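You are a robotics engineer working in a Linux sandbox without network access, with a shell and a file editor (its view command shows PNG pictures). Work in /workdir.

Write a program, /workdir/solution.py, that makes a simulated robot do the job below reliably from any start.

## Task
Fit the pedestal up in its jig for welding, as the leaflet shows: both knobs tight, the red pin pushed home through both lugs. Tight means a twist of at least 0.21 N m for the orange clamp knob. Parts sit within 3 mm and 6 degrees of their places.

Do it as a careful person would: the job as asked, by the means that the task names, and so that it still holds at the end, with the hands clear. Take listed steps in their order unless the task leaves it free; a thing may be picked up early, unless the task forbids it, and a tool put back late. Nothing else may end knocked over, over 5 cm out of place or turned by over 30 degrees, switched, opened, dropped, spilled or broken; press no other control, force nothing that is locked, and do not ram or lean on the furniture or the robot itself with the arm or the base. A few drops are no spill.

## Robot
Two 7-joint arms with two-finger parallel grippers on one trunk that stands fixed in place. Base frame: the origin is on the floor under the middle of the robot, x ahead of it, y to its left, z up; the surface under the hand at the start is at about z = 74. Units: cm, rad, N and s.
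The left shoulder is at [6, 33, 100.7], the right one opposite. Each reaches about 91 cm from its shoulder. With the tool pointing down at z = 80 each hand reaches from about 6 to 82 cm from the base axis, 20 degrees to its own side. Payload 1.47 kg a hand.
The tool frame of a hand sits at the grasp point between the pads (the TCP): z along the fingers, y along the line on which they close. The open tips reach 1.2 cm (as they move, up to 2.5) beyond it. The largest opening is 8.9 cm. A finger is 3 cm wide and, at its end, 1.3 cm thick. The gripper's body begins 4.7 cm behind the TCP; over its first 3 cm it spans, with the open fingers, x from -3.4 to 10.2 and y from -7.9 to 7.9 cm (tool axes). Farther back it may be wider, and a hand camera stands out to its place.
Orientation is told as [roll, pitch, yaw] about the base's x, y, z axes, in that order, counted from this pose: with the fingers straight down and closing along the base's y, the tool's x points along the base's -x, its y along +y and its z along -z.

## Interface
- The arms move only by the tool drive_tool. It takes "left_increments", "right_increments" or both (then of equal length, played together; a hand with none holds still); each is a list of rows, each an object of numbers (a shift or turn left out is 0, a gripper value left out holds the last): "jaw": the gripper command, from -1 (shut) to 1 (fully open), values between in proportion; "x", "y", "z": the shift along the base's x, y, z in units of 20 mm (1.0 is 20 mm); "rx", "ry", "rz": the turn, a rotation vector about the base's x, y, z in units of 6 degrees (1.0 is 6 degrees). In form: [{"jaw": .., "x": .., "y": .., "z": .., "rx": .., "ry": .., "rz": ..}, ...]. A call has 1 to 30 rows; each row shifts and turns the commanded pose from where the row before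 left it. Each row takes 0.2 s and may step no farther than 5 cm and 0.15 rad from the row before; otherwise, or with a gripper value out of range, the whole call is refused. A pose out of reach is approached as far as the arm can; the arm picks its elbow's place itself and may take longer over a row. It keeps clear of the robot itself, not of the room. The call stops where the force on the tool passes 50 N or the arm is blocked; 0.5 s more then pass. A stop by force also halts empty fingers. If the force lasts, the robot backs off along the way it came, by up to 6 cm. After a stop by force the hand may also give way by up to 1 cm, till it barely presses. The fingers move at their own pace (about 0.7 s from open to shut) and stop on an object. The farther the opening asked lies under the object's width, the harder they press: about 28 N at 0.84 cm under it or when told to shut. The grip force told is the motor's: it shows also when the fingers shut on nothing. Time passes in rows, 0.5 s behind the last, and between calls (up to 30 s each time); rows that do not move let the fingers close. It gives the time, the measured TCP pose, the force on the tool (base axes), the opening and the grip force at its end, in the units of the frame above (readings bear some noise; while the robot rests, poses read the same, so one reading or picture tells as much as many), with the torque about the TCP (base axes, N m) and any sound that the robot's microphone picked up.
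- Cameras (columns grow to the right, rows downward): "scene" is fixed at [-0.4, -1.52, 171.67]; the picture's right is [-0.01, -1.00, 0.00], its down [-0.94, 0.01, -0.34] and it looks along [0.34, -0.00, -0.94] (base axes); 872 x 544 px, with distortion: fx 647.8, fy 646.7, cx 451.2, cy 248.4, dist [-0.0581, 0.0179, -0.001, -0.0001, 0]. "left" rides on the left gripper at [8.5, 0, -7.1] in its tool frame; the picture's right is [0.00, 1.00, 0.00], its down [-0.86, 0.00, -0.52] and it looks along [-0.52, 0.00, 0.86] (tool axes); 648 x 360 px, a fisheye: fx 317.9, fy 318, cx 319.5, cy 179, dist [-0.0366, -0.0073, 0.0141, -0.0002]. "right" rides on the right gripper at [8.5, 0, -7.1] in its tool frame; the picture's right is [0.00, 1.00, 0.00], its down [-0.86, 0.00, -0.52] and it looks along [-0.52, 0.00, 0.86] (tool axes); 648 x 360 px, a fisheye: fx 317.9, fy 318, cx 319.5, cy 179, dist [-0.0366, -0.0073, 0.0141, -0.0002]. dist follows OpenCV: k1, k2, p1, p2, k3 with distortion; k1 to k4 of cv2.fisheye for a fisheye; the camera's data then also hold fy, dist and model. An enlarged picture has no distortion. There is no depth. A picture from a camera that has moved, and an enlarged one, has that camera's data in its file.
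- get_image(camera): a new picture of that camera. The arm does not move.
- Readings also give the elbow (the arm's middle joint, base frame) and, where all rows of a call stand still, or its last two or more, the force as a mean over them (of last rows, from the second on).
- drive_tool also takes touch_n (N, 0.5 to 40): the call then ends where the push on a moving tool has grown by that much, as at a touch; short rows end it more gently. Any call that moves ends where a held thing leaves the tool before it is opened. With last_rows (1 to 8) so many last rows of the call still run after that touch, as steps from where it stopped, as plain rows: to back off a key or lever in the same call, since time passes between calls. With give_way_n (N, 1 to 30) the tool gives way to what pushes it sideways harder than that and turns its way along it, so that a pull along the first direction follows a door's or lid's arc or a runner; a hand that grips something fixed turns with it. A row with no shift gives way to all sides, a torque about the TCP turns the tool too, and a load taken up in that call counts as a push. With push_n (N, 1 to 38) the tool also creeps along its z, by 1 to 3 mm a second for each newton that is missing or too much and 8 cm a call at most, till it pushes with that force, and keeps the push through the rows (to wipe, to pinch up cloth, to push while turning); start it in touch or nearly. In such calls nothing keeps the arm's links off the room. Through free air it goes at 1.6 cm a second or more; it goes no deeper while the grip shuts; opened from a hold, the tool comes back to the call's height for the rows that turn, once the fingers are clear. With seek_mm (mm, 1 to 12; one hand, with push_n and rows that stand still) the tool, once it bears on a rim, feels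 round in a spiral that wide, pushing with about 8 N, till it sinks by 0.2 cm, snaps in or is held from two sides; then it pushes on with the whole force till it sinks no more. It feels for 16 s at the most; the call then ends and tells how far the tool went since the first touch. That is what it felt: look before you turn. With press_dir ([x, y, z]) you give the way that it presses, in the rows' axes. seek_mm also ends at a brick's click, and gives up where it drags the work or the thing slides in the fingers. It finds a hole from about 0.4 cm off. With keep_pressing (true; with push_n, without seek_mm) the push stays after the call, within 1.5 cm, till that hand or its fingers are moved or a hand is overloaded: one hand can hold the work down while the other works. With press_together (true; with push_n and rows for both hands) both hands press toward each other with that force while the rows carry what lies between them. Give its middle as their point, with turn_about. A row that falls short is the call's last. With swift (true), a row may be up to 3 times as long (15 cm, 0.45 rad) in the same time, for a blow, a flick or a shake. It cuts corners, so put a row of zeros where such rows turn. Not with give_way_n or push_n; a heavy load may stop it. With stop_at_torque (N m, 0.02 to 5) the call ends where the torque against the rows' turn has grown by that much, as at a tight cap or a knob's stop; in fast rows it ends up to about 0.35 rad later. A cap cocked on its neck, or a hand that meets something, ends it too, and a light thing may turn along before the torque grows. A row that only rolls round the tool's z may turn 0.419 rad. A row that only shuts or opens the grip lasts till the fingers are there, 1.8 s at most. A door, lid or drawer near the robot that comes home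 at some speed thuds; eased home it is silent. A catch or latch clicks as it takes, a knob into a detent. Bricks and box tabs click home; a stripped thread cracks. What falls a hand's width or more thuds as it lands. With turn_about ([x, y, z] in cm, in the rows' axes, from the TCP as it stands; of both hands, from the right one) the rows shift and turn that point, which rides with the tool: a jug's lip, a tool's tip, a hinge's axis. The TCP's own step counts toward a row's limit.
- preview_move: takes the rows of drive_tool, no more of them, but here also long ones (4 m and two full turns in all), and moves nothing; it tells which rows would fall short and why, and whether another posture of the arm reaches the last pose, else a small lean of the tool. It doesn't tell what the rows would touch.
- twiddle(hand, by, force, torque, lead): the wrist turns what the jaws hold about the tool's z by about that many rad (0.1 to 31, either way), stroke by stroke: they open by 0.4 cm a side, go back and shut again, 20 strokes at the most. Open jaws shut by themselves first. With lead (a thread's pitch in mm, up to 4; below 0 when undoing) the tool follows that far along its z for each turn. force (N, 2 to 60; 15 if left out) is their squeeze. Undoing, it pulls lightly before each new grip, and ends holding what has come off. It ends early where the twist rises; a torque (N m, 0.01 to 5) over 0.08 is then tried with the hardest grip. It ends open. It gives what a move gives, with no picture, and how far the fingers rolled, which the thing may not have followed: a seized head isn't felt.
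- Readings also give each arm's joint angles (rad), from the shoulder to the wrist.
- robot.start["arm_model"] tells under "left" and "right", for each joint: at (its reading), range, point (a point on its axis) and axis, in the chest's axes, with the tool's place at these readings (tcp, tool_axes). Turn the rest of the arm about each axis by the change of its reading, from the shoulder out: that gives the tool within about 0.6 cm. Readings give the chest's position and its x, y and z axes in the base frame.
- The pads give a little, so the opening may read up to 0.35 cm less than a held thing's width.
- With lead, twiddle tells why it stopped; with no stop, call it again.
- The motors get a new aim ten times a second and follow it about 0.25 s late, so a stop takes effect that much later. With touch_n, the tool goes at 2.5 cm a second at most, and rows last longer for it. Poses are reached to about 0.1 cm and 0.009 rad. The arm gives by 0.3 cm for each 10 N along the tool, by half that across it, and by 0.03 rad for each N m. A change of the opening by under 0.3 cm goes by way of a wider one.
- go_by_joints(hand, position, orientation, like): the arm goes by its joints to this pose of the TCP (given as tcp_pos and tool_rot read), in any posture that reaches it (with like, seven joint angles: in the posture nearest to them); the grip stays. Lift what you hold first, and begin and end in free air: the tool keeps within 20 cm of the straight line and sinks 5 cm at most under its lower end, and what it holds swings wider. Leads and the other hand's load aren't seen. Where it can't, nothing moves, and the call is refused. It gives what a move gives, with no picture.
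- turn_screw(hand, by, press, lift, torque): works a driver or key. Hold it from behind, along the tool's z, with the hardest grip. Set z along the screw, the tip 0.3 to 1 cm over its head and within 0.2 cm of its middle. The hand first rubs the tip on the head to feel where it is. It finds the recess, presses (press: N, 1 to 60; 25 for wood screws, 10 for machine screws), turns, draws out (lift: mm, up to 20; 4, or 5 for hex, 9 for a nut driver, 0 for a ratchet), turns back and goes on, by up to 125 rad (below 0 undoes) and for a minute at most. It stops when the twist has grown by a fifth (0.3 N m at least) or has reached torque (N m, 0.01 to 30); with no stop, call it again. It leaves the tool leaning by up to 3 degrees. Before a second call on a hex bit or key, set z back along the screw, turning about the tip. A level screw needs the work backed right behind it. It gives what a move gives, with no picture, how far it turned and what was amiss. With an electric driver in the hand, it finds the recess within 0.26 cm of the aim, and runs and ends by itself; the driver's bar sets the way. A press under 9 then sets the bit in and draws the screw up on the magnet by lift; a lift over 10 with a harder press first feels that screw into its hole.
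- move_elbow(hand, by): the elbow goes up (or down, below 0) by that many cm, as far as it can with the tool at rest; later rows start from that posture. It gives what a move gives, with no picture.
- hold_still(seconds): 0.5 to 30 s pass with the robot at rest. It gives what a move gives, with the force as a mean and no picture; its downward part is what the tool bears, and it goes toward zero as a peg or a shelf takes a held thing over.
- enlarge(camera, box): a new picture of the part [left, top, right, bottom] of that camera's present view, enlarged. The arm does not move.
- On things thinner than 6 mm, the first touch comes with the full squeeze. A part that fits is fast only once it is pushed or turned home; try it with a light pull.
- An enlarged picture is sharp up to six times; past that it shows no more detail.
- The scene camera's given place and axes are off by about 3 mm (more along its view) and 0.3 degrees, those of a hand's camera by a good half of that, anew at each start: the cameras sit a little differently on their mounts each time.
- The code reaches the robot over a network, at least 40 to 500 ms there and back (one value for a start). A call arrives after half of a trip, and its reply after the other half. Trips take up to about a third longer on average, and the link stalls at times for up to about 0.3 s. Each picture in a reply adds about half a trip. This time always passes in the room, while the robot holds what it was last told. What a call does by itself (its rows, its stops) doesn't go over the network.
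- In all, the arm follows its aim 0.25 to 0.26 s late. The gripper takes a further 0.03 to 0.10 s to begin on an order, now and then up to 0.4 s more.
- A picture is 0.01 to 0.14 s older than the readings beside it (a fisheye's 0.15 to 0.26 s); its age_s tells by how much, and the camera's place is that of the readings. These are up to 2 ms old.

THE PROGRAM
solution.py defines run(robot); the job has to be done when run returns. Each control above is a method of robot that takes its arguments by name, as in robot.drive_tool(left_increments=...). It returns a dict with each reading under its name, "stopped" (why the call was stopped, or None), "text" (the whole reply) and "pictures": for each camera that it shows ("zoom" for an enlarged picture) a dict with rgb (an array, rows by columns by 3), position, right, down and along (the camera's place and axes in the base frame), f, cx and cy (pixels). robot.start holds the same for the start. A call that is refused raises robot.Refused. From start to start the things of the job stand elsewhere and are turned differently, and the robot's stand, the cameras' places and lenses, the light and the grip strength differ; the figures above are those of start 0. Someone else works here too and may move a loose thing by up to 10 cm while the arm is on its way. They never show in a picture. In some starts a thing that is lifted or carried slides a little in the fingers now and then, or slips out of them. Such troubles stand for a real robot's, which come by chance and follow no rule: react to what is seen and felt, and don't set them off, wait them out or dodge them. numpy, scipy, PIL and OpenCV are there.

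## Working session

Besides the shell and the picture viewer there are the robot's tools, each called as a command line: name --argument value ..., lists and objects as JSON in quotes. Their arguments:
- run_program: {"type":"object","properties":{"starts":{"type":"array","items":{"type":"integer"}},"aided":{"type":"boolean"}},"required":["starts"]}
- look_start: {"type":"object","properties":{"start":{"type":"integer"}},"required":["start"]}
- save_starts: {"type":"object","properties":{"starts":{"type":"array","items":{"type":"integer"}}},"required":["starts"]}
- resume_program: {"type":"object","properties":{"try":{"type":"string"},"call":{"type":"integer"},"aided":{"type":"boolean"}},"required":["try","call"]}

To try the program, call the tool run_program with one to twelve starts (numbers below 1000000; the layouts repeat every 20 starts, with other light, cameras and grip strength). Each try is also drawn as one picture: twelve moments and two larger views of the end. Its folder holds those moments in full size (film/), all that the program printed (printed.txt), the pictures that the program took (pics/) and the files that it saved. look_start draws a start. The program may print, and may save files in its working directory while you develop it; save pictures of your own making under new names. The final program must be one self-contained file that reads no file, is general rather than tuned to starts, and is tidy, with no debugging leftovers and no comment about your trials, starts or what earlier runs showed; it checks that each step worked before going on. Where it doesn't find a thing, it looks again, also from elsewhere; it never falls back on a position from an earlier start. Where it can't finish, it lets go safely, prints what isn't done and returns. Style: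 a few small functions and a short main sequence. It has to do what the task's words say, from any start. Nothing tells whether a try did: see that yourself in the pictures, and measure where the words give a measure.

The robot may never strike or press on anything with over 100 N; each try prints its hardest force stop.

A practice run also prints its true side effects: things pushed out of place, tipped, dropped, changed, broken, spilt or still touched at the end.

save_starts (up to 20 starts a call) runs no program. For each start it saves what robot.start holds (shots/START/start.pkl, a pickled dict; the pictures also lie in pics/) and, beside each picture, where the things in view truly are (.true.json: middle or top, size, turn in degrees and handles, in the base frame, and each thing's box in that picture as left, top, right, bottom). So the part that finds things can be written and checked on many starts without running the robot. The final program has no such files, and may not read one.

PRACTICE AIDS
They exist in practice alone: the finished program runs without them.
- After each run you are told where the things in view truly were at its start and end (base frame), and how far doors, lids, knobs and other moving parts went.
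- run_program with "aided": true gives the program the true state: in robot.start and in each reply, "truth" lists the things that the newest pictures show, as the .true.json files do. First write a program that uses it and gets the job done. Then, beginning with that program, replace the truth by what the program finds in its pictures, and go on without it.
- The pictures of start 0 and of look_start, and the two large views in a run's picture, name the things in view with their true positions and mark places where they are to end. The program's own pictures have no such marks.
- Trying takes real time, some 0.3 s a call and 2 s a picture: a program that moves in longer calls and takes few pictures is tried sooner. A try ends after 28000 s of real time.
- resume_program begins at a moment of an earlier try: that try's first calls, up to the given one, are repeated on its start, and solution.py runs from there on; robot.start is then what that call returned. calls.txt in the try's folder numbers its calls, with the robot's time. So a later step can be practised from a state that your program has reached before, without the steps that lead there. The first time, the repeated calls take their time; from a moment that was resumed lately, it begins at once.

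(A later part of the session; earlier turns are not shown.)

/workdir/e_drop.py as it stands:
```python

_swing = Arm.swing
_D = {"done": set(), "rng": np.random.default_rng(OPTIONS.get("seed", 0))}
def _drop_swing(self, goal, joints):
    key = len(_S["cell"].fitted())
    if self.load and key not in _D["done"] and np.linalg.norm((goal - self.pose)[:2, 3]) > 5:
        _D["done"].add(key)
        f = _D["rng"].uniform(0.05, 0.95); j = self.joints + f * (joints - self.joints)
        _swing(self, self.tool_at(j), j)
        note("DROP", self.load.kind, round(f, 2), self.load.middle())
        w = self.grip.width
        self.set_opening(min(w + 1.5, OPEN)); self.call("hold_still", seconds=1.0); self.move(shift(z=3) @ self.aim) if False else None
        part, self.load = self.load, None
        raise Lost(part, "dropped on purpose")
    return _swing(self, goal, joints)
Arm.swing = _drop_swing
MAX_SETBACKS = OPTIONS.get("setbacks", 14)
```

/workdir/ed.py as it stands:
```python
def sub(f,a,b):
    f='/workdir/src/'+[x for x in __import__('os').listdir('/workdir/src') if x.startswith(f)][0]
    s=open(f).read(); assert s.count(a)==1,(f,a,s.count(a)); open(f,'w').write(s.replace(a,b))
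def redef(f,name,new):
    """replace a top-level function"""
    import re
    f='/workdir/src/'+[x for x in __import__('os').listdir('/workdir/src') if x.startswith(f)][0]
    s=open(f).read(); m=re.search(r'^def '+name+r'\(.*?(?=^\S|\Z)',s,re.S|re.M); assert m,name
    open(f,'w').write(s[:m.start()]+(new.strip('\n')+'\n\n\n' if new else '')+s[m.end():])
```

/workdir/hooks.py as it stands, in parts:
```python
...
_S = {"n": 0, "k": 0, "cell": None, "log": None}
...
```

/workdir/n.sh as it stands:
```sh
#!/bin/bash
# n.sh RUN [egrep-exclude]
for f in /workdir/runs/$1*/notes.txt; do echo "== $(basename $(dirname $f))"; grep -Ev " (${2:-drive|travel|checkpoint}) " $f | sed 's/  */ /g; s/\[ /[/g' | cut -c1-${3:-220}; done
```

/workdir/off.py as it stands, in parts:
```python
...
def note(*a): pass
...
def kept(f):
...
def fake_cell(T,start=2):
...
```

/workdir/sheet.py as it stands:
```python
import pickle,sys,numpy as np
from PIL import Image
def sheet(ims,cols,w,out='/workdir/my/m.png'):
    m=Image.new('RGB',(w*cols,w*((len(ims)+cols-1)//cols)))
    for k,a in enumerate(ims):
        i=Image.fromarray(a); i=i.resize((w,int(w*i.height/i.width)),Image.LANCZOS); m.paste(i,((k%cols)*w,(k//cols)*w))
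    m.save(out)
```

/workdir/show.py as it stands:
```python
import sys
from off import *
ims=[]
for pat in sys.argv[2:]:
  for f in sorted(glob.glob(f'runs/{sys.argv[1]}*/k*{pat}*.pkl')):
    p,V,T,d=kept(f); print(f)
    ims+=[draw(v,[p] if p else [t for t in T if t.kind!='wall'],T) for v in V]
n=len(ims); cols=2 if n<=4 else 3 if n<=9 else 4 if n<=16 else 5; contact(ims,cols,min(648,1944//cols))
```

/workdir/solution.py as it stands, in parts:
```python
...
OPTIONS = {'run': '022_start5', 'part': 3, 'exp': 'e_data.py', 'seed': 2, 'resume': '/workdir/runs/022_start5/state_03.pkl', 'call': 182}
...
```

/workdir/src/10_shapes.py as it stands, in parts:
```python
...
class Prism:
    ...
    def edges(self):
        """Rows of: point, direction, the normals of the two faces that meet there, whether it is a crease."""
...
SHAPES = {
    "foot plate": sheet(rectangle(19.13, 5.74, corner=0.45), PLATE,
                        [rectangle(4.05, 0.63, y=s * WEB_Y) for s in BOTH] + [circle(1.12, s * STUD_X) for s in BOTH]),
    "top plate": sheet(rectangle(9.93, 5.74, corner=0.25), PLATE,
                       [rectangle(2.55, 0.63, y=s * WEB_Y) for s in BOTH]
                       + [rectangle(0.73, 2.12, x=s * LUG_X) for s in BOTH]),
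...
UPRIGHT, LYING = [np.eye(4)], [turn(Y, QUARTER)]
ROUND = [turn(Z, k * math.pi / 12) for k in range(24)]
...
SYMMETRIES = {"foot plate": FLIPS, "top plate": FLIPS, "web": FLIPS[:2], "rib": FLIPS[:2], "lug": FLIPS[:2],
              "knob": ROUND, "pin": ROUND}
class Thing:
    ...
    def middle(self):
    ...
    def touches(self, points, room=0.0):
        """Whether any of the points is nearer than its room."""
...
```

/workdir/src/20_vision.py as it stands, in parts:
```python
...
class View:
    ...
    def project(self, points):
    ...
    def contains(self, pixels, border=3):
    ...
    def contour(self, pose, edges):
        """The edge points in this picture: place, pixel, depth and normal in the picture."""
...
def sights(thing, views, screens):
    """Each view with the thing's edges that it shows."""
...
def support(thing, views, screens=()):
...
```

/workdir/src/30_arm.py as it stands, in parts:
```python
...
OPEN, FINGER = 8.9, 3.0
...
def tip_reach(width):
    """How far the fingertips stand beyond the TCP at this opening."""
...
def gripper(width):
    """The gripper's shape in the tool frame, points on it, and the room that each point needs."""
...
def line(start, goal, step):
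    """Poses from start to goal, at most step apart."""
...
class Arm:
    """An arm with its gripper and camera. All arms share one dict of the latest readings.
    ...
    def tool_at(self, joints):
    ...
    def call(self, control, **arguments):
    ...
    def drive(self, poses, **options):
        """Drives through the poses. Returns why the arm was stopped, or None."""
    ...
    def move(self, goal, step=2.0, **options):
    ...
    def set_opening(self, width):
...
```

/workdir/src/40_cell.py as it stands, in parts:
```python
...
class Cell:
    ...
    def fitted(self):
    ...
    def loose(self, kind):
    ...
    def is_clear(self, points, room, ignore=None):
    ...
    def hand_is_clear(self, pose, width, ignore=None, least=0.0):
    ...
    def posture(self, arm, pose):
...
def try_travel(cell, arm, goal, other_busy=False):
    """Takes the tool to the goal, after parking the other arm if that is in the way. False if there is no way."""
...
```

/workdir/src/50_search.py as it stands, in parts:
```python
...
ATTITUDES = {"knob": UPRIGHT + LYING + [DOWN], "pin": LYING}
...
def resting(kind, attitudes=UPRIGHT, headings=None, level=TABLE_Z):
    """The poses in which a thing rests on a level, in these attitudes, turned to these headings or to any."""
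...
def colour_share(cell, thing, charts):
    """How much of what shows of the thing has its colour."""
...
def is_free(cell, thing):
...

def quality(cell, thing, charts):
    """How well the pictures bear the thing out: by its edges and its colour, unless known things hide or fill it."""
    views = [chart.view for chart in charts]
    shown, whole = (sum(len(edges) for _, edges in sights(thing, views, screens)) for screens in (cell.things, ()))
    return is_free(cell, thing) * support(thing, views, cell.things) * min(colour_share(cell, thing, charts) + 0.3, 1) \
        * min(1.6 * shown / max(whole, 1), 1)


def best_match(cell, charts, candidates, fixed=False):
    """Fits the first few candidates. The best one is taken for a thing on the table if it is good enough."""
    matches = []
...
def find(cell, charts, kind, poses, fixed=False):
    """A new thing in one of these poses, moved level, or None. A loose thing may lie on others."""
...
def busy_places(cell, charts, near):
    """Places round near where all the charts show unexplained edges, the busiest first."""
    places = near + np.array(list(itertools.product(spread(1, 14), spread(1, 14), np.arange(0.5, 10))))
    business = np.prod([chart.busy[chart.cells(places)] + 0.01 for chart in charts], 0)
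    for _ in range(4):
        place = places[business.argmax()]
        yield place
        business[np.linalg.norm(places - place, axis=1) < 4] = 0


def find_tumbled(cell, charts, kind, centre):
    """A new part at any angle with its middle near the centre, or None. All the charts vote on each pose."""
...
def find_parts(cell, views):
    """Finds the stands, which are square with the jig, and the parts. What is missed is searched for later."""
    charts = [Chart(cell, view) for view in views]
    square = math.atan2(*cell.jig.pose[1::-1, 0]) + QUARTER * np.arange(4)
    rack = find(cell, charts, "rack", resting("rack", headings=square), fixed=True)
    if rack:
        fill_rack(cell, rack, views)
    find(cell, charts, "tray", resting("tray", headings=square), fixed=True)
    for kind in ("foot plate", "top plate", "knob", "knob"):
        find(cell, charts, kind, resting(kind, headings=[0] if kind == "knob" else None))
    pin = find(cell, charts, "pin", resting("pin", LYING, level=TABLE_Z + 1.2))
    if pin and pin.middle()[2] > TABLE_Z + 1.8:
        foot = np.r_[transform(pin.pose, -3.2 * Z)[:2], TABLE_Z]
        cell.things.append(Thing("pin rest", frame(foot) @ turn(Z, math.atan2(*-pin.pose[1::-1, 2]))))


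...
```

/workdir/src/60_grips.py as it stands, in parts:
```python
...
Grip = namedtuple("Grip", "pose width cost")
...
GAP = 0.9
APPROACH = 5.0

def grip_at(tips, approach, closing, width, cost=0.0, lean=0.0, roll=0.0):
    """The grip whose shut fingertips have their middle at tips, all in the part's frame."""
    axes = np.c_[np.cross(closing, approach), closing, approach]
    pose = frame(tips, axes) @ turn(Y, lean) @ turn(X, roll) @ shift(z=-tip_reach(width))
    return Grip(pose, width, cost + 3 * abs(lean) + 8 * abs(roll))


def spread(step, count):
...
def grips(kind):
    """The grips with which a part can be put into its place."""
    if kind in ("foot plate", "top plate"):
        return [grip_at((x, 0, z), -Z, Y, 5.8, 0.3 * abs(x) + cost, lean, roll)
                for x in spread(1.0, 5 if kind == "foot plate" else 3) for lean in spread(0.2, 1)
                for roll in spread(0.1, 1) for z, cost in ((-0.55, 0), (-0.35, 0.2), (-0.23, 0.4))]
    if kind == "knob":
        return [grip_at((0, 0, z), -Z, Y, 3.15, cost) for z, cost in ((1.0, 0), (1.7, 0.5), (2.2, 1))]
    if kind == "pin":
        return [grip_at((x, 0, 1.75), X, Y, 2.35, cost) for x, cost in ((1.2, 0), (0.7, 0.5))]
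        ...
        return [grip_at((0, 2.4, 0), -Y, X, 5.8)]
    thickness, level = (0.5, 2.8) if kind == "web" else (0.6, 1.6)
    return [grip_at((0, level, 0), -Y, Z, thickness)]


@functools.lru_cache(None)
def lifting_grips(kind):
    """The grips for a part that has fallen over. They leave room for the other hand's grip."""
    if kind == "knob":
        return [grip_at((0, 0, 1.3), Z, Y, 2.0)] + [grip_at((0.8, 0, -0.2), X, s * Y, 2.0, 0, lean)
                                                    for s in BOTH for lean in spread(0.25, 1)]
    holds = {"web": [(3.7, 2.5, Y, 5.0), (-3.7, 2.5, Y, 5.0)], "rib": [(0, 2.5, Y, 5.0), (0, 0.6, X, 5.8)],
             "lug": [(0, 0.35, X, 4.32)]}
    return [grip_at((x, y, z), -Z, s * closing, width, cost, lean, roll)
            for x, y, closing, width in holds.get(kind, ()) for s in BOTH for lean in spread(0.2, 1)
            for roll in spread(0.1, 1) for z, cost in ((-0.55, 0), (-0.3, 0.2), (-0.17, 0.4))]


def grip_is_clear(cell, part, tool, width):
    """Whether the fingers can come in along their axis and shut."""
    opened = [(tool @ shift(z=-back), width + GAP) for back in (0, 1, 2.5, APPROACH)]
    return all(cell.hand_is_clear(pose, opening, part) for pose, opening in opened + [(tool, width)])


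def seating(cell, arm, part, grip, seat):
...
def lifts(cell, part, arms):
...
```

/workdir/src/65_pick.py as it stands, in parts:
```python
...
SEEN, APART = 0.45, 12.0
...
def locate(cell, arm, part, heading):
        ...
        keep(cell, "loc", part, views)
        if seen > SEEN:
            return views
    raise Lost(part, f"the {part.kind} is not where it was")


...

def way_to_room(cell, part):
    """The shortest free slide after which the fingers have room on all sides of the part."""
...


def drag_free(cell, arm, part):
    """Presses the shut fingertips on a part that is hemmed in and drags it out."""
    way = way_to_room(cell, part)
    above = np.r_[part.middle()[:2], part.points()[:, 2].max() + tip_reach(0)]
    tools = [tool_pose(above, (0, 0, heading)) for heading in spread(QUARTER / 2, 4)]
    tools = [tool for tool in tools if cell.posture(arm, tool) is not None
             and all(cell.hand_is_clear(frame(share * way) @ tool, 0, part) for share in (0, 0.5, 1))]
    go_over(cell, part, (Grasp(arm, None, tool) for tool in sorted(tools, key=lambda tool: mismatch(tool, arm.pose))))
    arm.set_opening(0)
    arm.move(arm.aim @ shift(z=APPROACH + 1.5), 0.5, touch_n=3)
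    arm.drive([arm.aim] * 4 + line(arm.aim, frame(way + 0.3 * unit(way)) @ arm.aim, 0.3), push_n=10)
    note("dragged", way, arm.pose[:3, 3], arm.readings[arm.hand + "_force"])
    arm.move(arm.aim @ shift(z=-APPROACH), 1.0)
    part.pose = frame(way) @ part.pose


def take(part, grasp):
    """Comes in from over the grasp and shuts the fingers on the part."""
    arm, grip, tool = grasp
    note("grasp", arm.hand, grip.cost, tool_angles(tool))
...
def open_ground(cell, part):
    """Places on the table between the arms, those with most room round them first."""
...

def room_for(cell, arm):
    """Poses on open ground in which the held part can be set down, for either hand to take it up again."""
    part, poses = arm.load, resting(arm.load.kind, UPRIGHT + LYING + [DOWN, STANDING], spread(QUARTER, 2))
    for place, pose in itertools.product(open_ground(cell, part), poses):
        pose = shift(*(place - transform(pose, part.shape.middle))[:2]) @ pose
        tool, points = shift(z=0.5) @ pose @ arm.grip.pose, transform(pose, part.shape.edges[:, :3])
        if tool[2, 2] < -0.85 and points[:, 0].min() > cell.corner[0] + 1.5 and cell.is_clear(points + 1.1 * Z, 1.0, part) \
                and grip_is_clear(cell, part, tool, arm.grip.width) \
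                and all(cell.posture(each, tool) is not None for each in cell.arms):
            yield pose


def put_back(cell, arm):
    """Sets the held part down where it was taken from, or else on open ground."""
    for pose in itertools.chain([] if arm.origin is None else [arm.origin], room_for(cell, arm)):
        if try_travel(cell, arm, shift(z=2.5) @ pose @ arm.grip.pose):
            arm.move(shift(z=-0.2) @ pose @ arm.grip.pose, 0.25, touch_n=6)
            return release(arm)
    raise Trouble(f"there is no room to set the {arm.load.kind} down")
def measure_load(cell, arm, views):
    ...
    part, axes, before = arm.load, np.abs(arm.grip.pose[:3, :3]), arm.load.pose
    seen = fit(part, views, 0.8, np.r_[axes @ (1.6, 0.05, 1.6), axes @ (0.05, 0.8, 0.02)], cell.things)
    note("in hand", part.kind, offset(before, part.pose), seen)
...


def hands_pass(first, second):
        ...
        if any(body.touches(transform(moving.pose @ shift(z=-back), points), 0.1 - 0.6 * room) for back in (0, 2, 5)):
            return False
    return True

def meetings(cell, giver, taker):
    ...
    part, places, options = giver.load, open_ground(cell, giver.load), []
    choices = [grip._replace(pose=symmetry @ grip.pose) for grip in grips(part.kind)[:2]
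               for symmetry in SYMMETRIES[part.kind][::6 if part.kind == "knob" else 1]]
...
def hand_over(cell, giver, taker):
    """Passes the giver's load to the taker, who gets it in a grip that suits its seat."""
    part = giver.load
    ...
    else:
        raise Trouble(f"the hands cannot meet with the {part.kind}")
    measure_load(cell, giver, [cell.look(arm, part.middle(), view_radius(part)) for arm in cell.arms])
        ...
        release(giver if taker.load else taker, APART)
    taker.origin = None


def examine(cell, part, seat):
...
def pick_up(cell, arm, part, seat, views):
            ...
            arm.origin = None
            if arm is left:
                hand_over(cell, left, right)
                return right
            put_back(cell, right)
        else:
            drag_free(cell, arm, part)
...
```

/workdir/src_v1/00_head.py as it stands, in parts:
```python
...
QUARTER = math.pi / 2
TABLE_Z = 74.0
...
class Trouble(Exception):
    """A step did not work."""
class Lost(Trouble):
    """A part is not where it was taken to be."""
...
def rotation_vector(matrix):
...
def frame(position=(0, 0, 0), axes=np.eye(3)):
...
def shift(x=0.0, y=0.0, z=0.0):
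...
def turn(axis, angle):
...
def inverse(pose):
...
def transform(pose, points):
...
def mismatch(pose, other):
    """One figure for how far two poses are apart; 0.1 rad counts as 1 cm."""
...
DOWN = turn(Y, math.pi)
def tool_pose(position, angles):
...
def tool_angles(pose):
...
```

View /workdir/my/m.png

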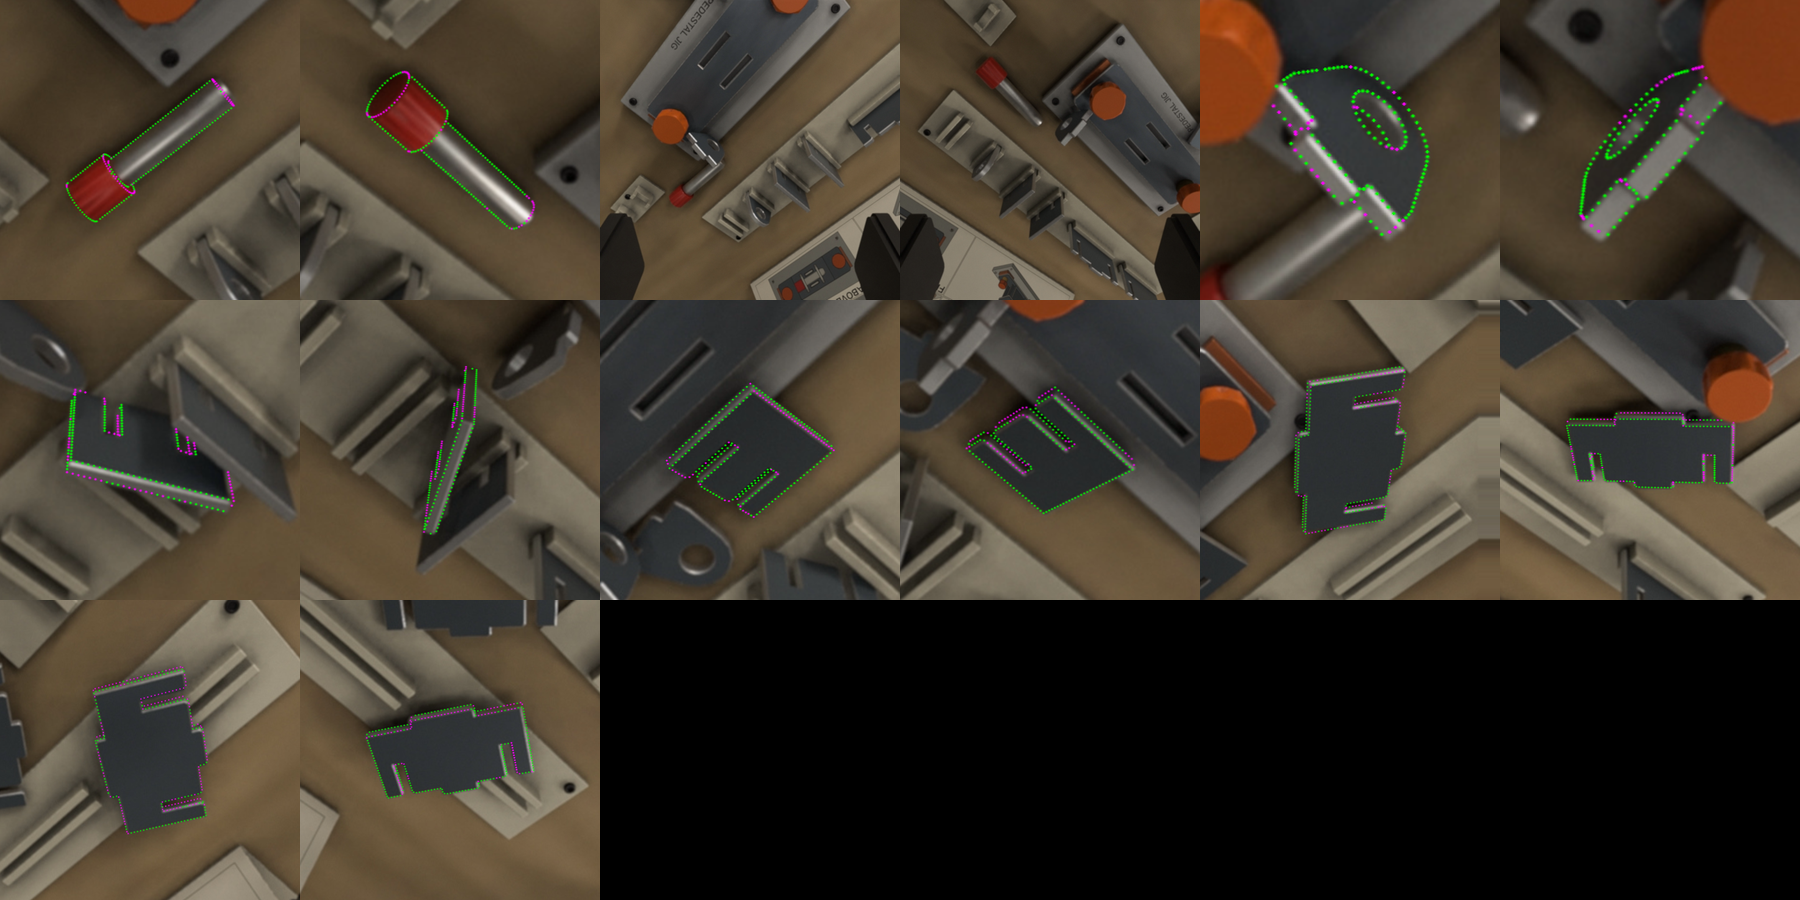

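```bash
cd /workdir && python3 - <<'E'
from ed import *
redef('50','quality','''
def quality(cell, thing, charts):
    """How well the pictures bear the thing out: by its edges and its colour, unless known things hide or fill it."""
    views = [chart.view for chart in charts]
    shown = sum(len(view.contour(thing.pose, edges)[0]) for view, edges in sights(thing, views, cell.things))
    whole = sum(len(edges) for view, edges in sights(thing, views, ()) if view.contains(view.project(thing.middle())[0]))
    if not (whole and is_free(cell, thing) and (thing.middle()[:2] > cell.corner).all()):
        return 0
    return support(thing, views, cell.things) * min(colour_share(cell, thing, charts) + 0.3, 1) * min(1.6 * shown / whole, 1)
''')
sub('50','''    return find(cell, charts, kind, resting(kind, ATTITUDES.get(kind, UPRIGHT))) \\
        or next(filter(None, (find_tumbled(cell, charts, kind, place) for place in busy_places(cell, charts, near))), None)
''','''    return next(filter(None, (find_tumbled(cell, charts, kind, place) for place in busy_places(cell, charts, near))), None) \\
        or find(cell, charts, kind, resting(kind, ATTITUDES.get(kind, UPRIGHT)))
''')
sub('50','pin.middle()[2] > TABLE_Z + 1.8','pin.middle()[2] > TABLE_Z + 1.55')
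sub('65','''        if seen > SEEN:
            return views''','''        if seen > SEEN + 0.1 * (len(views) == 2):
            return views''')
redef('60','lifting_grips','''
def lifting_grips(kind):
    """The grips for a part that has fallen: across its edges, or on its faces from anywhere round its rim."""
    if kind == "knob":
        return [grip_at((0, 0, 1.3), Z, Y, 2.0)] + [grip_at((0.8, 0, -0.2), X, s * Y, 2.0, 0, lean)
                                                    for s in BOTH for lean in spread(0.25, 1)]
    if kind == "pin":
        return [grip_at((0.65, 0, z), X, s * Y, 1.58, 0, lean) for z in (-1.9, -3.5) for s in BOTH for lean in spread(0.4, 2)]
    holds = {"web": [(3.7, 2.5, Y, 5.0), (-3.7, 2.5, Y, 5.0)], "rib": [(0, 2.5, Y, 5.0), (0, 0.6, X, 5.8)],
             "lug": [(0, 0.35, X, 4.32)]}
    across = [grip_at((x, y, z), -Z, s * closing, width, cost, lean, roll)
              for x, y, closing, width in holds.get(kind, ()) for s in BOTH for lean in spread(0.2, 1)
              for roll in spread(0.1, 1) for z, cost in ((-0.55, 0), (-0.3, 0.2), (-0.17, 0.4))]
    shape = SHAPES[kind]
    size = shape.high - shape.low
    return across + [grip_at(shape.middle - way * (min(size[:2] / 2 / (abs(way[:2]) + 1e-6)) - 1.8), way, Z, size[2], 0.5)
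                     for way in (heading[:3, 0] for heading in ROUND[::2])]
''')
redef('65','room_for','''
def room_for(cell, arm):
    """Poses on open ground in which the held part can be set down, in reach of both hands.

    A part that cannot be laid down with its grip is stood at a slant, from which it sinks flat.
    """
    part, grip = arm.load, arm.grip.pose
    attitude = next((attitude for attitude in ATTITUDES.get(part.kind, UPRIGHT) if (attitude @ grip)[2, 2] < -0.85),
                    DOWN @ turn(X, 0.45) @ inverse(grip))
    for place, heading in itertools.product(open_ground(cell, part), ROUND[::6]):
        points = transform(heading @ attitude, part.shape.edges[:, :3])
        way = place - np.r_[points[:, :2].mean(0), points[:, 2].min()]
        pose, points = frame(way) @ heading @ attitude, points + way
        if points[:, 0].min() > cell.corner[0] + 1.5 and cell.is_clear(points + 1.1 * Z, 1.0, part) \\
                and grip_is_clear(cell, part, shift(z=0.5) @ pose @ grip, arm.grip.width) \\
                and all(cell.posture(each, pose @ grip) is not None for each in cell.arms):
            yield pose
''')
sub('65','for grip in grips(part.kind)[:2]','for grip in sorted(grips(part.kind), key=lambda grip: grip.cost)[:2]')
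sub('65','''"""Passes the giver's load to the taker, who gets it in a grip that suits its seat."""''','''"""Passes the giver's load to the taker, in a grip that suits its seat. False if the hands cannot meet."""''')
sub('65','''        raise Trouble(f"the hands cannot meet with the {part.kind}")''','''        return False''')
sub('65','''    taker.origin = None
''','''    taker.origin = None
    return True
''')
sub('65','''            if arm is left:
                hand_over(cell, left, right)
                return right
            put_back(cell, right)
''','''            if arm is left and hand_over(cell, left, right):
                return right
            put_back(cell, arm)
''')
s=open('e_drop.py').read()
open('e_drop.py','w').write('''
_swing = Arm.swing
_D = {"done": set(), "rng": np.random.default_rng(OPTIONS.get("seed", 0))}
def _drop_swing(self, goal, joints):
    key = len(_S["cell"].fitted())
    if self.load and key not in _D["done"] and np.linalg.norm((goal - self.pose)[:2, 3]) > 5:
        _D["done"].add(key)
        f = _D["rng"].uniform(0.05, 0.8); j, j2 = (self.joints + g * (joints - self.joints) for g in (f, f + 0.2))
        _swing(self, self.tool_at(j), j)
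        poses = [self.aim] + line(self.aim, self.tool_at(j2), 1.5)
        rows = [dict(zip(("x", "y", "z", "rx", "ry", "rz"), np.r_[(b - a)[:3, 3] / 2, rotation_vector(b[:3, :3] @ a[:3, :3].T) / math.radians(6)].tolist())) for a, b in zip(poses, poses[1:])]
        rows[len(rows) // 3]["jaw"] = min(2 * (self.grip.width + 1.5) / OPEN - 1, 1.0)
        self.call("drive_tool", **{self.hand + "_increments": rows}); self.aim = self.pose
        part, self.load = self.load, None; part.pose = self.pose @ inverse(self.grip.pose)
        note("DROP", part.kind, round(f, 2), part.middle())
        raise Lost(part, "dropped on purpose")
    return _swing(self, goal, joints)
Arm.swing = _drop_swing
MAX_SETBACKS = OPTIONS.get("setbacks", 14)
''')
E
python3 t23.py 024 | sed 's/  */ /g'; python3 build.py run=022_start5 part=3 exp=e_drop.py seed=1 setbacks=7
```

```text
pin
 14 find pin 0.62 [ 54.421 -27.131 75.048] [-0.998 0.047 0.052] [0.62 0.62 0.61 0.62 0.61]
lug
 34 find lug 0.7 [ 51.669 -20.943 77.707] [-0.423 -0.906 0.003] [0.7 0.7 0.7 0.7 0.7]
lug
 57 find lug 0.54 [ 55.468 -16.396 75.842] [ 0.973 -0.229 0.003] [0.54 0.54 0.29 0.54 0.54]
rib
 78 find rib 0.53 [ 60.968 -16.044 76.77 ] [0.004 1. 0.027] [0.53 0.26 0.22 0.15 0.24]
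rib
 101 find rib 0.08 [ 51.429 -32.227 75.907] [-0.447 0.172 0.878] [0. 0. 0.08 0.08 0.07]
 120 find rib 0.3 [ 55.234 -19.035 74.405] [0.095 0.151 0.984] [0.27 0.28 0.3 0.26 0.23]
 139 find rib 0.69 [ 53.888 -13.77 75.051] [-0.359 0.003 0.933] [0.68 0.68 0.69 0.67 0.69]
web
 163 find web 0.21 [ 54.92 -19.201 75.3 ] [-0.29 0.29 0.912] [0. 0. 0.13 0.21 0.19]
 183 find web 0.6 [54.998 -2.112 75.29 ] [-0.091 -0.138 0.986] [0.34 0.54 0.22 0.6 0.26]
web
 200 find web 0.27 [74.669 -5.439 82.269] [ 0.954 -0.29 0.073] [0.27 0.22 0.18 0.1 0. ]
 215 find web 0.17 [74.106 -5.89 81.416] [ 0.513 0.848 -0.135] [0.12 0.08 0.17 0. 0.11]
 235 find web 0.3 [74.651 -5.553 82.236] [ 0.95 0.304 -0.073] [0.16 0.3 0.12 0.12 0.3 ]
 252 find web 0 [75.453 -5.603 76.677] [0.066 0.758 0.649] [0 0 0 0 0]
 264 find web 0.58 [62.946 4.998 75.974] [ 0.017 -0.026 1. ] [0.56 0.58 0.56 0.56 0. ]
/workdir/runs/022_start5 182
```

resume_program --try "022_start5" --call 182

```text
start 5: the program ran to its end; ended at 1146 s after 271 calls; force stops 0; side effects: none; picture: runs/025_start5/film.png
truly, at the start (base frame, cm): long foot plate middle [51.3, 17.1, 75.5], turned -138.0 degrees; short top plate middle [38.1, -8.3, 75.2], turned 21.0 degrees; long web middle [62.5, 8.0, 77.5], turned -90.0 degrees; cross rib middle [62.5, -13.5, 76.9], turned -90.0 degrees; eye lug middle [62.5, -24.0, 76.8], turned -90.0 degrees; long web middle [62.5, -4.0, 77.5], turned -90.0 degrees; cross rib middle [62.5, -18.5, 76.9], turned -90.0 degrees; eye lug middle [62.5, -29.0, 76.8], turned -90.0 degrees; red gauge pin middle [50.4, -37.0, 76.4], turned 0.0 degrees; orange clamp knob middle [42.7, -30.2, 75.6], turned -110.0 degrees; orange clamp knob middle [59.1, -38.6, 75.6], turned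 24.0 degrees; pedestal leaflet middle [83.2, -16.4, 87.3], turned -89.0 degrees; blue plug middle [49.3, 35.2, 74.8], turned 0.0 degrees; red plug middle [44.9, 35.8, 74.8], turned 0.0 degrees; white plug middle [40.5, 34.9, 74.8], turned 0.0 degrees; yellow plug middle [53.7, 37.2, 74.8], turned 0.0 degrees
truly, at the end (base frame, cm): long foot plate middle [47.0, -13.0, 76.7], turned -90.0 degrees; short top plate middle [38.1, -8.3, 75.2], turned 21.0 degrees; long web middle [54.9, -8.1, 75.0], turned -94.0 degrees; cross rib middle [62.5, -13.6, 76.9], turned -90.0 degrees; eye lug middle [62.5, -24.0, 76.8], turned -90.0 degrees; long web middle [48.4, -13.0, 79.5], turned 89.0 degrees; cross rib middle [62.5, -18.5, 76.9], turned -90.0 degrees; eye lug middle [62.5, -29.0, 76.8], turned -90.0 degrees; red gauge pin middle [50.4, -37.0, 76.4], turned 0.0 degrees; orange clamp knob middle [47.0, -21.0, 78.6], turned 100.0 degrees; orange clamp knob middle [47.0, -5.0, 78.6], turned -81.0 degrees; white plug middle [40.5, 34.9, 74.8], turned 0.0 degrees; red plug middle [44.9, 35.8, 74.8], turned 0.0 degrees; green plug middle [36.1, 37.8, 74.8], turned 0.0 degrees; blue plug middle [49.3, 35.2, 74.8], turned 0.0 degrees; yellow plug middle [53.7, 37.2, 74.8], turned 0.0 degrees
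Stopped: there is no room to grasp the web. Not fitted: web, rib, rib, top plate, lug, lug, pin.
```

```bash
cd /workdir; ./n.sh 025 "drive|travel|checkpoint|sits|inspected" 170 | sed -n 5,48p; f=$(ls runs/025_start5 | grep loc_web | tail -1); python3 show.py 025 ${f:1:10}
```

```text
#195 t638 c7 down [-0.107 -0.033 0.003 0.003 -0.002 0.003] None
#196 t639 c7 shut 0.480 [-0.107 -0.023 0.013 0.003 -0.002 0.003]
#199 t646 c7 DROP web 0.430 [54.53 -9.796 84.392]
#199 t646 c7 SETBACK dropped on purpose
#216 t674 c29 find web 0.583 [61.309 -10.996 76.482] [0.018 0.638 0.77 ] [0.58 0.58 0.58 0.58 0.58]
#236 t732 c35 located web [61.314 -10.955 76.467] 0.719
#239 t738 c37 over web [61.269 -10.939 76.483] 0.550
#240 t740 c37 grasp left 1.600 [0.6 0.153 -3.017]
#242 t744 c37 down [0.062 0.123 -0.052 -0. -0. -0.005] None
#243 t745 c37 shut 4.980 [0.054 0.092 -0.062 -0. -0.001 -0.004]
#243 t745 c38 meeting [35.632 1.677 79.183] [0.735 -0.2 -3.142] [-0.694 -0.331 2.985]
#251 t756 c40 in hand web [-0.031 -0.056 -0.03 0.014 0.012 0.002] 0.712
#253 t760 c40 grasp right 0.000 [-0.684 -0.324 2.996]
#255 t764 c40 down [0.028 -0.047 0.032 0.002 0. 0.003] None
#256 t765 c40 shut 0.460 [0.023 -0.03 0.034 0. 0. 0.003]
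#266 t783 c42 in hand web [0.076 0.116 -0.025 -0.007 0.011 0.013] 0.829
#272 t789 c43 in hand web [0.047 -0.065 -0.02 0.005 0.003 0.01 ] 0.822
#275 t793 c43 lowered [-0.048 -0.002 0.052] None [-0.5 1.6 3.9] [-0.07 0.04 0.02]
#279 t796 c44 in hand web [0.02 0.024 -0.036 0.007 -0. 0.002] 0.831
#286 t804 c45 placed web [48.384 -13.097 79.507] 0.804
#293 t818 c48 located web [62.491 8.03 77.455] 0.696
#296 t823 c51 over web [62.485 8.015 77.46 ] 0.873
#297 t827 c51 grasp right 0.000 [0. -0. -1.569]
#299 t831 c51 down [0.095 -0.105 -0.04 0.002 -0.002 0.002] None
#300 t832 c51 shut 0.470 [-0.045 -0.045 -0.01 0.002 -0.003 0.002]
#303 t839 c52 DROP web 0.760 [46.776 -12.315 87.811]
#303 t839 c52 SETBACK dropped on purpose
#320 t867 c68 find web 0.610 [54.389 -8.732 75.018] [0.024 -0.316 0.949] [0.6 0.61 0.61 0.6 0.6 ]
#341 t918 c73 located web [54.299 -8.765 75.119] 0.804
#345 t926 c75 over web [54.297 -8.766 75.124] 0.574
#346 t929 c75 grasp left 1.200 [0.193 -0.005 1.582]
#348 t933 c75 down [0.138 0.028 0.186 -0.003 0. -0.002] None
#349 t934 c75 shut 4.990 [0.198 0.03 0.074 -0. 0.003 -0.001]
#349 t934 c76 meeting [36. 1.854 79.323] [-0.835 -0. -0. ] [0.835 -0. 0. ]
#350 t937 c77 SETBACK the web slipped out of the fingers
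#367 t966 c94 find web 0.626 [54.911 -8.199 74.858] [0.01 -0.241 0.97 ] [0.61 0.61 0.62 0.63 0.61]
#388 t1020 c99 located web [54.909 -8.123 75.024] 0.817
#388 t1020 c99 SETBACK there is no room to grasp the web
#409 t1060 c104 located web [54.909 -8.119 75.044] 0.807
#409 t1060 c105 SETBACK there is no room to grasp the web
#430 t1101 c110 located web [54.908 -8.113 75.017] 0.814
#430 t1101 c110 SETBACK there is no room to grasp the web
#451 t1141 c115 located web [54.914 -8.131 75.043] 0.803
#451 t1141 c116 SETBACK there is no room to grasp the web
runs/025_start5/k026_loc_web.pkl
```

View /workdir/my/m.png

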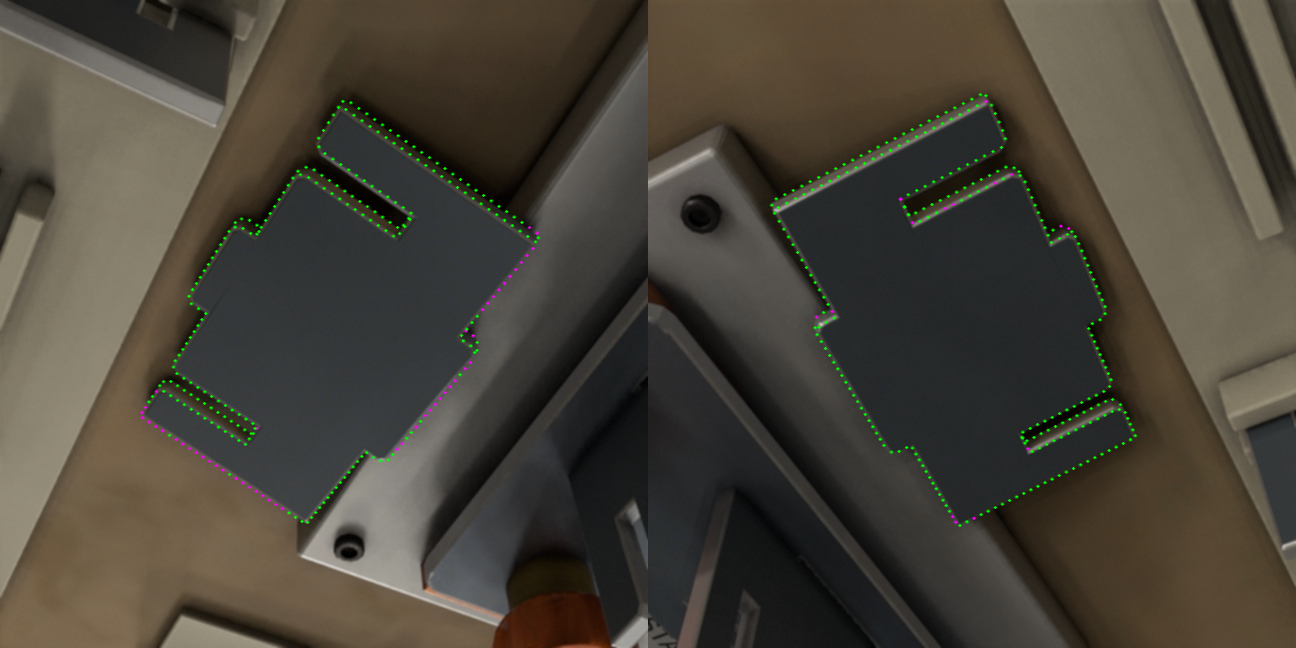

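```bash
cd /workdir && python3 - <<'E'
from ed import *
redef('60','grip_at','''
def grip_at(tips, approach, closing, width, cost=0.0, lean=0.0, roll=0.0):
    """The grip whose fingertips, shut, both reach as deep as tips; all in the part's frame."""
    axes = np.c_[np.cross(closing, approach), closing, approach]
    pose = frame(tips, axes) @ turn(Y, lean) @ turn(X, roll) @ shift(z=abs(roll) * width / 2 - tip_reach(width))
    return Grip(pose, width, cost + 3 * abs(lean) + 8 * abs(roll))
''')
sub('60','''                for roll in spread(0.1, 1) for z, cost in ((-0.55, 0), (-0.35, 0.2), (-0.23, 0.4))]''','''                for roll in spread(0.1, 3) for z, cost in ((-0.55, 0), (-0.35, 0.2), (-0.2, 0.4))]''')
sub('60','''    thickness, level = (0.5, 2.8) if kind == "web" else (0.6, 1.6)
    return [grip_at((0, level, 0), -Y, Z, thickness)]''','''    if kind == "web":
        return [grip_at((x, 2.8, 0), -Y, Z, 0.5, abs(x)) for x in spread(3.4, 1)]
    return [grip_at((0, 1.6, 0), -Y, Z, 0.6)]''')
sub('60','''    holds = {"web": [(3.7, 2.5, Y, 5.0), (-3.7, 2.5, Y, 5.0)], "rib": [(0, 2.5, Y, 5.0), (0, 0.6, X, 5.8)],
             "lug": [(0, 0.35, X, 4.32)]}
    across = [grip_at((x, y, z), -Z, s * closing, width, cost, lean, roll)
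              for x, y, closing, width in holds.get(kind, ()) for s in BOTH for lean in spread(0.2, 1)
              for roll in spread(0.1, 1) for z, cost in ((-0.55, 0), (-0.3, 0.2), (-0.17, 0.4))]''','''    holds = {"web": [(0, 2.5, Y, 6.1), (3.7, 2.5, Y, 5.0), (-3.7, 2.5, Y, 5.0)], "rib": [(0, 2.5, Y, 5.0), (0, 0.6, X, 5.8)],
             "lug": [(0, 0.35, X, 4.32), (0, 1.82, Y, 4.75)]}
    across = [grip_at((x, y, z), -Z, s * closing, width, cost + 0.1 * abs(x) + 2 * (width == 4.75), lean, roll)
              for x, y, closing, width in holds.get(kind, ()) for s in BOTH for lean in spread(0.2, 1)
              for roll in spread(0.1, 3) for z, cost in ((-0.55, 0), (-0.3, 0.2), (-0.15, 0.4))]''')
sub('65','key=lambda grip: grip.cost)[:2]','key=lambda grip: grip.cost)[:3]')
sub('65','axes @ (0.05, 0.8, 0.02)','axes @ (0.05 + 0.02 * arm.grip.width, 0.8, 0.02)')
redef('65','way_to_room','''
def slides(cell, part):
    """The ways in which the part can be slid over the table, those that end with most room round it first."""
    points, others = part.points()[::4], [thing for thing in cell.things if thing is not part]
    options = []
    for heading in ROUND:
        for distance in range(1, 19):
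            way = distance * heading[:3, 0]
            if (part.middle() + way)[0] < cell.corner[0] + 3 or any(thing.touches(points + way, -0.2) for thing in others):
                break
            crowding = sum(np.mean([any(thing.touches(some + way, 2.0) for thing in others)]) for some in np.array_split(points, 8))
            options.append((crowding + 0.15 * distance + 8 * (distance < 2), way))
    return [way for _, way in sorted(options, key=lambda option: option[0])]
'''.replace('np.mean([any(thing.touches(some + way, 2.0) for thing in others)])','any(thing.touches(some + way, 2.0) for thing in others)'))
redef('65','drag_free','''
def drag_free(cell, arm, part):
    """Presses the shut fingertips on a part that is hemmed in and drags it out."""
    above = np.r_[part.middle()[:2], part.points()[:, 2].max() + tip_reach(0)]
    tools = sorted((tool_pose(above, (0, 0, heading)) for heading in spread(QUARTER / 2, 4)), key=lambda tool: mismatch(tool, arm.pose))
    for way, tool in itertools.product(slides(cell, part)[:40], tools):
        path = line(tool, frame(way) @ tool, 1.5)
        if all(cell.posture(arm, pose) is not None and cell.hand_is_clear(pose, 0, part) for pose in [tool] + path[::-1]) \\
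                and try_travel(cell, arm, tool @ shift(z=-APPROACH)):
            arm.set_opening(0)
            arm.move(tool @ shift(z=part.shape.radius), 0.5, touch_n=3)
            arm.drive([arm.aim] * 4 + line(arm.aim, frame(way) @ arm.aim, max(0.3, np.linalg.norm(way) / 25)), push_n=8)
            note("dragged", way, arm.pose[:3, 3], arm.readings[arm.hand + "_force"])
            arm.aim = arm.pose
            arm.move(arm.aim @ shift(z=-APPROACH), 1.0)
            part.pose = frame(way) @ part.pose
            return
    raise Trouble(f"there is no room to grasp the {part.kind}")
''')
sub('50','''    for _ in range(4):
        place = places[business.argmax()]''','''    for leaflet in cell.loose("leaflet"):
        business *= leaflet.shape.prisms[0].distance(transform(inverse(leaflet.pose), places)) > 2.5
    for _ in range(4):
        place = places[business.argmax()]''')
E
grep checkpoint runs/025_start5/notes.txt; cat > t24.py <<'E'
import off,sys
from off import *
p,V,T,d=kept(sys.argv[1]); cell=fake_cell(T); cell.corner=np.array([cell.jig.pose[0,3]-17,cell.jig.pose[1,3]-45])
t0=time.process_time()
for g in itertools.islice(lifts(cell,p,cell.arms),5): print(g.arm.hand,round(g.grip.cost,2),g.grip.width,np.round(tool_angles(g.tool),2),time.process_time()-t0)
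print(np.array(slides(cell,p)[:4]),time.process_time()-t0)
E
python3 t24.py runs/025_start5/k026*
```

```text
#182 t609 c1 checkpoint 3
#229 t717 c33 checkpoint 4
#286 t804 c45 checkpoint 5
#333 t904 c71 checkpoint 6
#380 t1005 c97 checkpoint 7
#401 t1046 c102 checkpoint 8
#422 t1087 c108 checkpoint 9
#443 t1127 c113 checkpoint 10
[[ 3.     0.     0.   ]
 [ 2.898  0.776  0.   ]
 [ 2.598  1.5    0.   ]
 [ 2.598 -1.5    0.   ]] 1.248466211
```

```bash
cd /workdir && cat > t25.py <<'E'
import off,sys,collections
from off import *
p,V,T,d=kept(sys.argv[1]); cell=fake_cell(T); cell.corner=np.array([cell.jig.pose[0,3]-17,cell.jig.pose[1,3]-45])
print(p.pose, p.points()[:,2].min())
res=[]
for g,s,a in itertools.product(lifting_grips(p.kind),SYMMETRIES[p.kind],spread(.27,1)):
    tool=p.pose@s@g.pose@shift(y=a)
    if tool[2,2]>-.7: continue
    worst=(9,None)
    for pose,w in [(tool@shift(z=-b),g.width+GAP) for b in (0,1,2.5,5)]+[(tool,g.width)]:
        _,pts,room=gripper(round(w,1)); P=transform(pose,pts)
        worst=min(worst,((P[:,2]-room-74).min(),'table'))
        for t in T:
            if t is p or np.linalg.norm(t.middle()-p.middle())>30: continue
            L=transform(inverse(t.pose),P); dd=np.min([q.distance(L) for q in t.shape.prisms],0)-room
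            worst=min(worst,(dd.min(),t.kind+(' body' if room[dd.argmin()]>.5 else '')))
    res.append((round(worst[0],2),worst[1],g.width,round(g.cost,1),a,np.round(tool_angles(tool),2),g.pose[:3,3].round(1)))
for r in sorted(res,key=lambda r:-r[0])[:10]: print(*r)
E
time python3 t25.py runs/025_start5/k026*
```

```text
[[-0.073  0.965  0.252 52.502]
 [-0.997 -0.075 -0.003 -7.944]
 [ 0.016 -0.251  0.968 75.671]
 [ 0.     0.     0.     1.   ]] 74.02003981098167
-0.16 rack 5.0 0.8 0.27 [0.25 0.02 1.5 ] [-3.7  2.5  2.1]
-0.16 rack 5.0 0.8 -0.27 [-0.25 -0.02 -1.64] [-3.7  2.5  2.1]
-0.17 rack 6.1 0.4 0.27 [0.25 0.02 1.5 ] [0.  2.5 1.9]
-0.17 rack 6.1 0.4 -0.27 [-0.25 -0.02 -1.64] [0.  2.5 1.9]
-0.19 table 5.0 0.6 0.0 [0.25 0.02 1.5 ] [-3.7  2.5  2. ]
-0.19 rack 5.0 0.6 0.27 [0.25 0.02 1.5 ] [-3.7  2.5  2. ]
-0.19 rack 5.0 0.6 -0.27 [-0.25 -0.02 -1.64] [-3.7  2.5  2. ]
-0.19 table 5.0 0.6 0.0 [-0.25 -0.02 -1.64] [-3.7  2.5  2. ]
-0.22 rack 6.1 0.2 0.27 [0.25 0.02 1.5 ] [0.  2.5 1.8]
-0.22 rack 6.1 0.2 -0.27 [-0.25 -0.02 -1.64] [0.  2.5 1.8]
real	1m22.088s
user	1m22.033s
sys	0m0.116s
```

```bash
cd /workdir && python3 - <<'E'
from ed import *
sub('65','points, others = part.points()[::4], ','points, others = part.points()[::4] + 0.17 * Z, ')
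sub('65','thing.touches(points + way, -0.2)','thing.touches(points + way, 0)')
sub('65','range(1, 19)','range(1, 25)')
sub('65','crowding + 0.15 * distance','crowding + 0.1 * distance')
E
python3 t24.py runs/025_start5/k026*; python3 build.py run=025_start5 part=7 setbacks=4 until=5 exp=e_max.py 2>/dev/null || (echo 'MAX_SETBACKS = OPTIONS.get("setbacks", 4)' > e_max.py; python3 build.py run=025_start5 part=7 setbacks=4 until=5 exp=e_max.py)
```

```text
[[ -1.035   3.864   0.   ]
 [ -0.    -24.      0.   ]
 [  0.518   1.932   0.   ]
 [  0.      2.      0.   ]] 0.8015759659999999
/workdir/runs/025_start5 380
/workdir/runs/025_start5 380
```

resume_program --try "025_start5" --call 380

```text
start 5: the program ran to its end; ended at 1409 s after 217 calls; force stops 0; side effects: none; picture: runs/026_start5/film.png
truly, at the start (base frame, cm): long foot plate middle [51.3, 17.1, 75.5], turned -138.0 degrees; short top plate middle [38.1, -8.3, 75.2], turned 21.0 degrees; long web middle [62.5, 8.0, 77.5], turned -90.0 degrees; cross rib middle [62.5, -13.5, 76.9], turned -90.0 degrees; eye lug middle [62.5, -24.0, 76.8], turned -90.0 degrees; long web middle [62.5, -4.0, 77.5], turned -90.0 degrees; cross rib middle [62.5, -18.5, 76.9], turned -90.0 degrees; eye lug middle [62.5, -29.0, 76.8], turned -90.0 degrees; red gauge pin middle [50.4, -37.0, 76.4], turned 0.0 degrees; orange clamp knob middle [42.7, -30.2, 75.6], turned -110.0 degrees; orange clamp knob middle [59.1, -38.6, 75.6], turned 24.0 degrees; pedestal leaflet middle [83.2, -16.4, 87.3], turned -89.0 degrees; blue plug middle [49.3, 35.2, 74.8], turned 0.0 degrees; red plug middle [44.9, 35.8, 74.8], turned 0.0 degrees; white plug middle [40.5, 34.9, 74.8], turned 0.0 degrees; yellow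 plug middle [53.7, 37.2, 74.8], turned 0.0 degrees
truly, at the end (base frame, cm): long foot plate middle [47.0, -13.0, 76.7], turned -90.0 degrees; short top plate middle [38.1, -8.3, 75.2], turned 21.0 degrees; long web middle [45.6, -13.0, 79.5], turned 90.0 degrees; cross rib middle [62.5, -13.6, 76.9], turned -90.0 degrees; eye lug middle [62.5, -24.0, 76.8], turned -90.0 degrees; long web middle [48.4, -13.0, 79.5], turned -90.0 degrees; cross rib middle [62.5, -18.5, 76.9], turned -90.0 degrees; eye lug middle [62.5, -29.0, 76.8], turned -90.0 degrees; red gauge pin middle [50.4, -37.0, 76.4], turned 0.0 degrees; orange clamp knob middle [47.0, -21.0, 78.6], turned 100.0 degrees; orange clamp knob middle [47.0, -5.0, 78.6], turned -81.0 degrees; white plug middle [40.5, 34.9, 74.8], turned 0.0 degrees; red plug middle [44.9, 35.8, 74.8], turned 0.0 degrees; green plug middle [36.1, 37.8, 74.8], turned 0.0 degrees; blue plug middle [49.3, 35.2, 74.8], turned 0.0 degrees; yellow plug middle [53.7, 37.2, 74.8], turned 0.0 degrees
```

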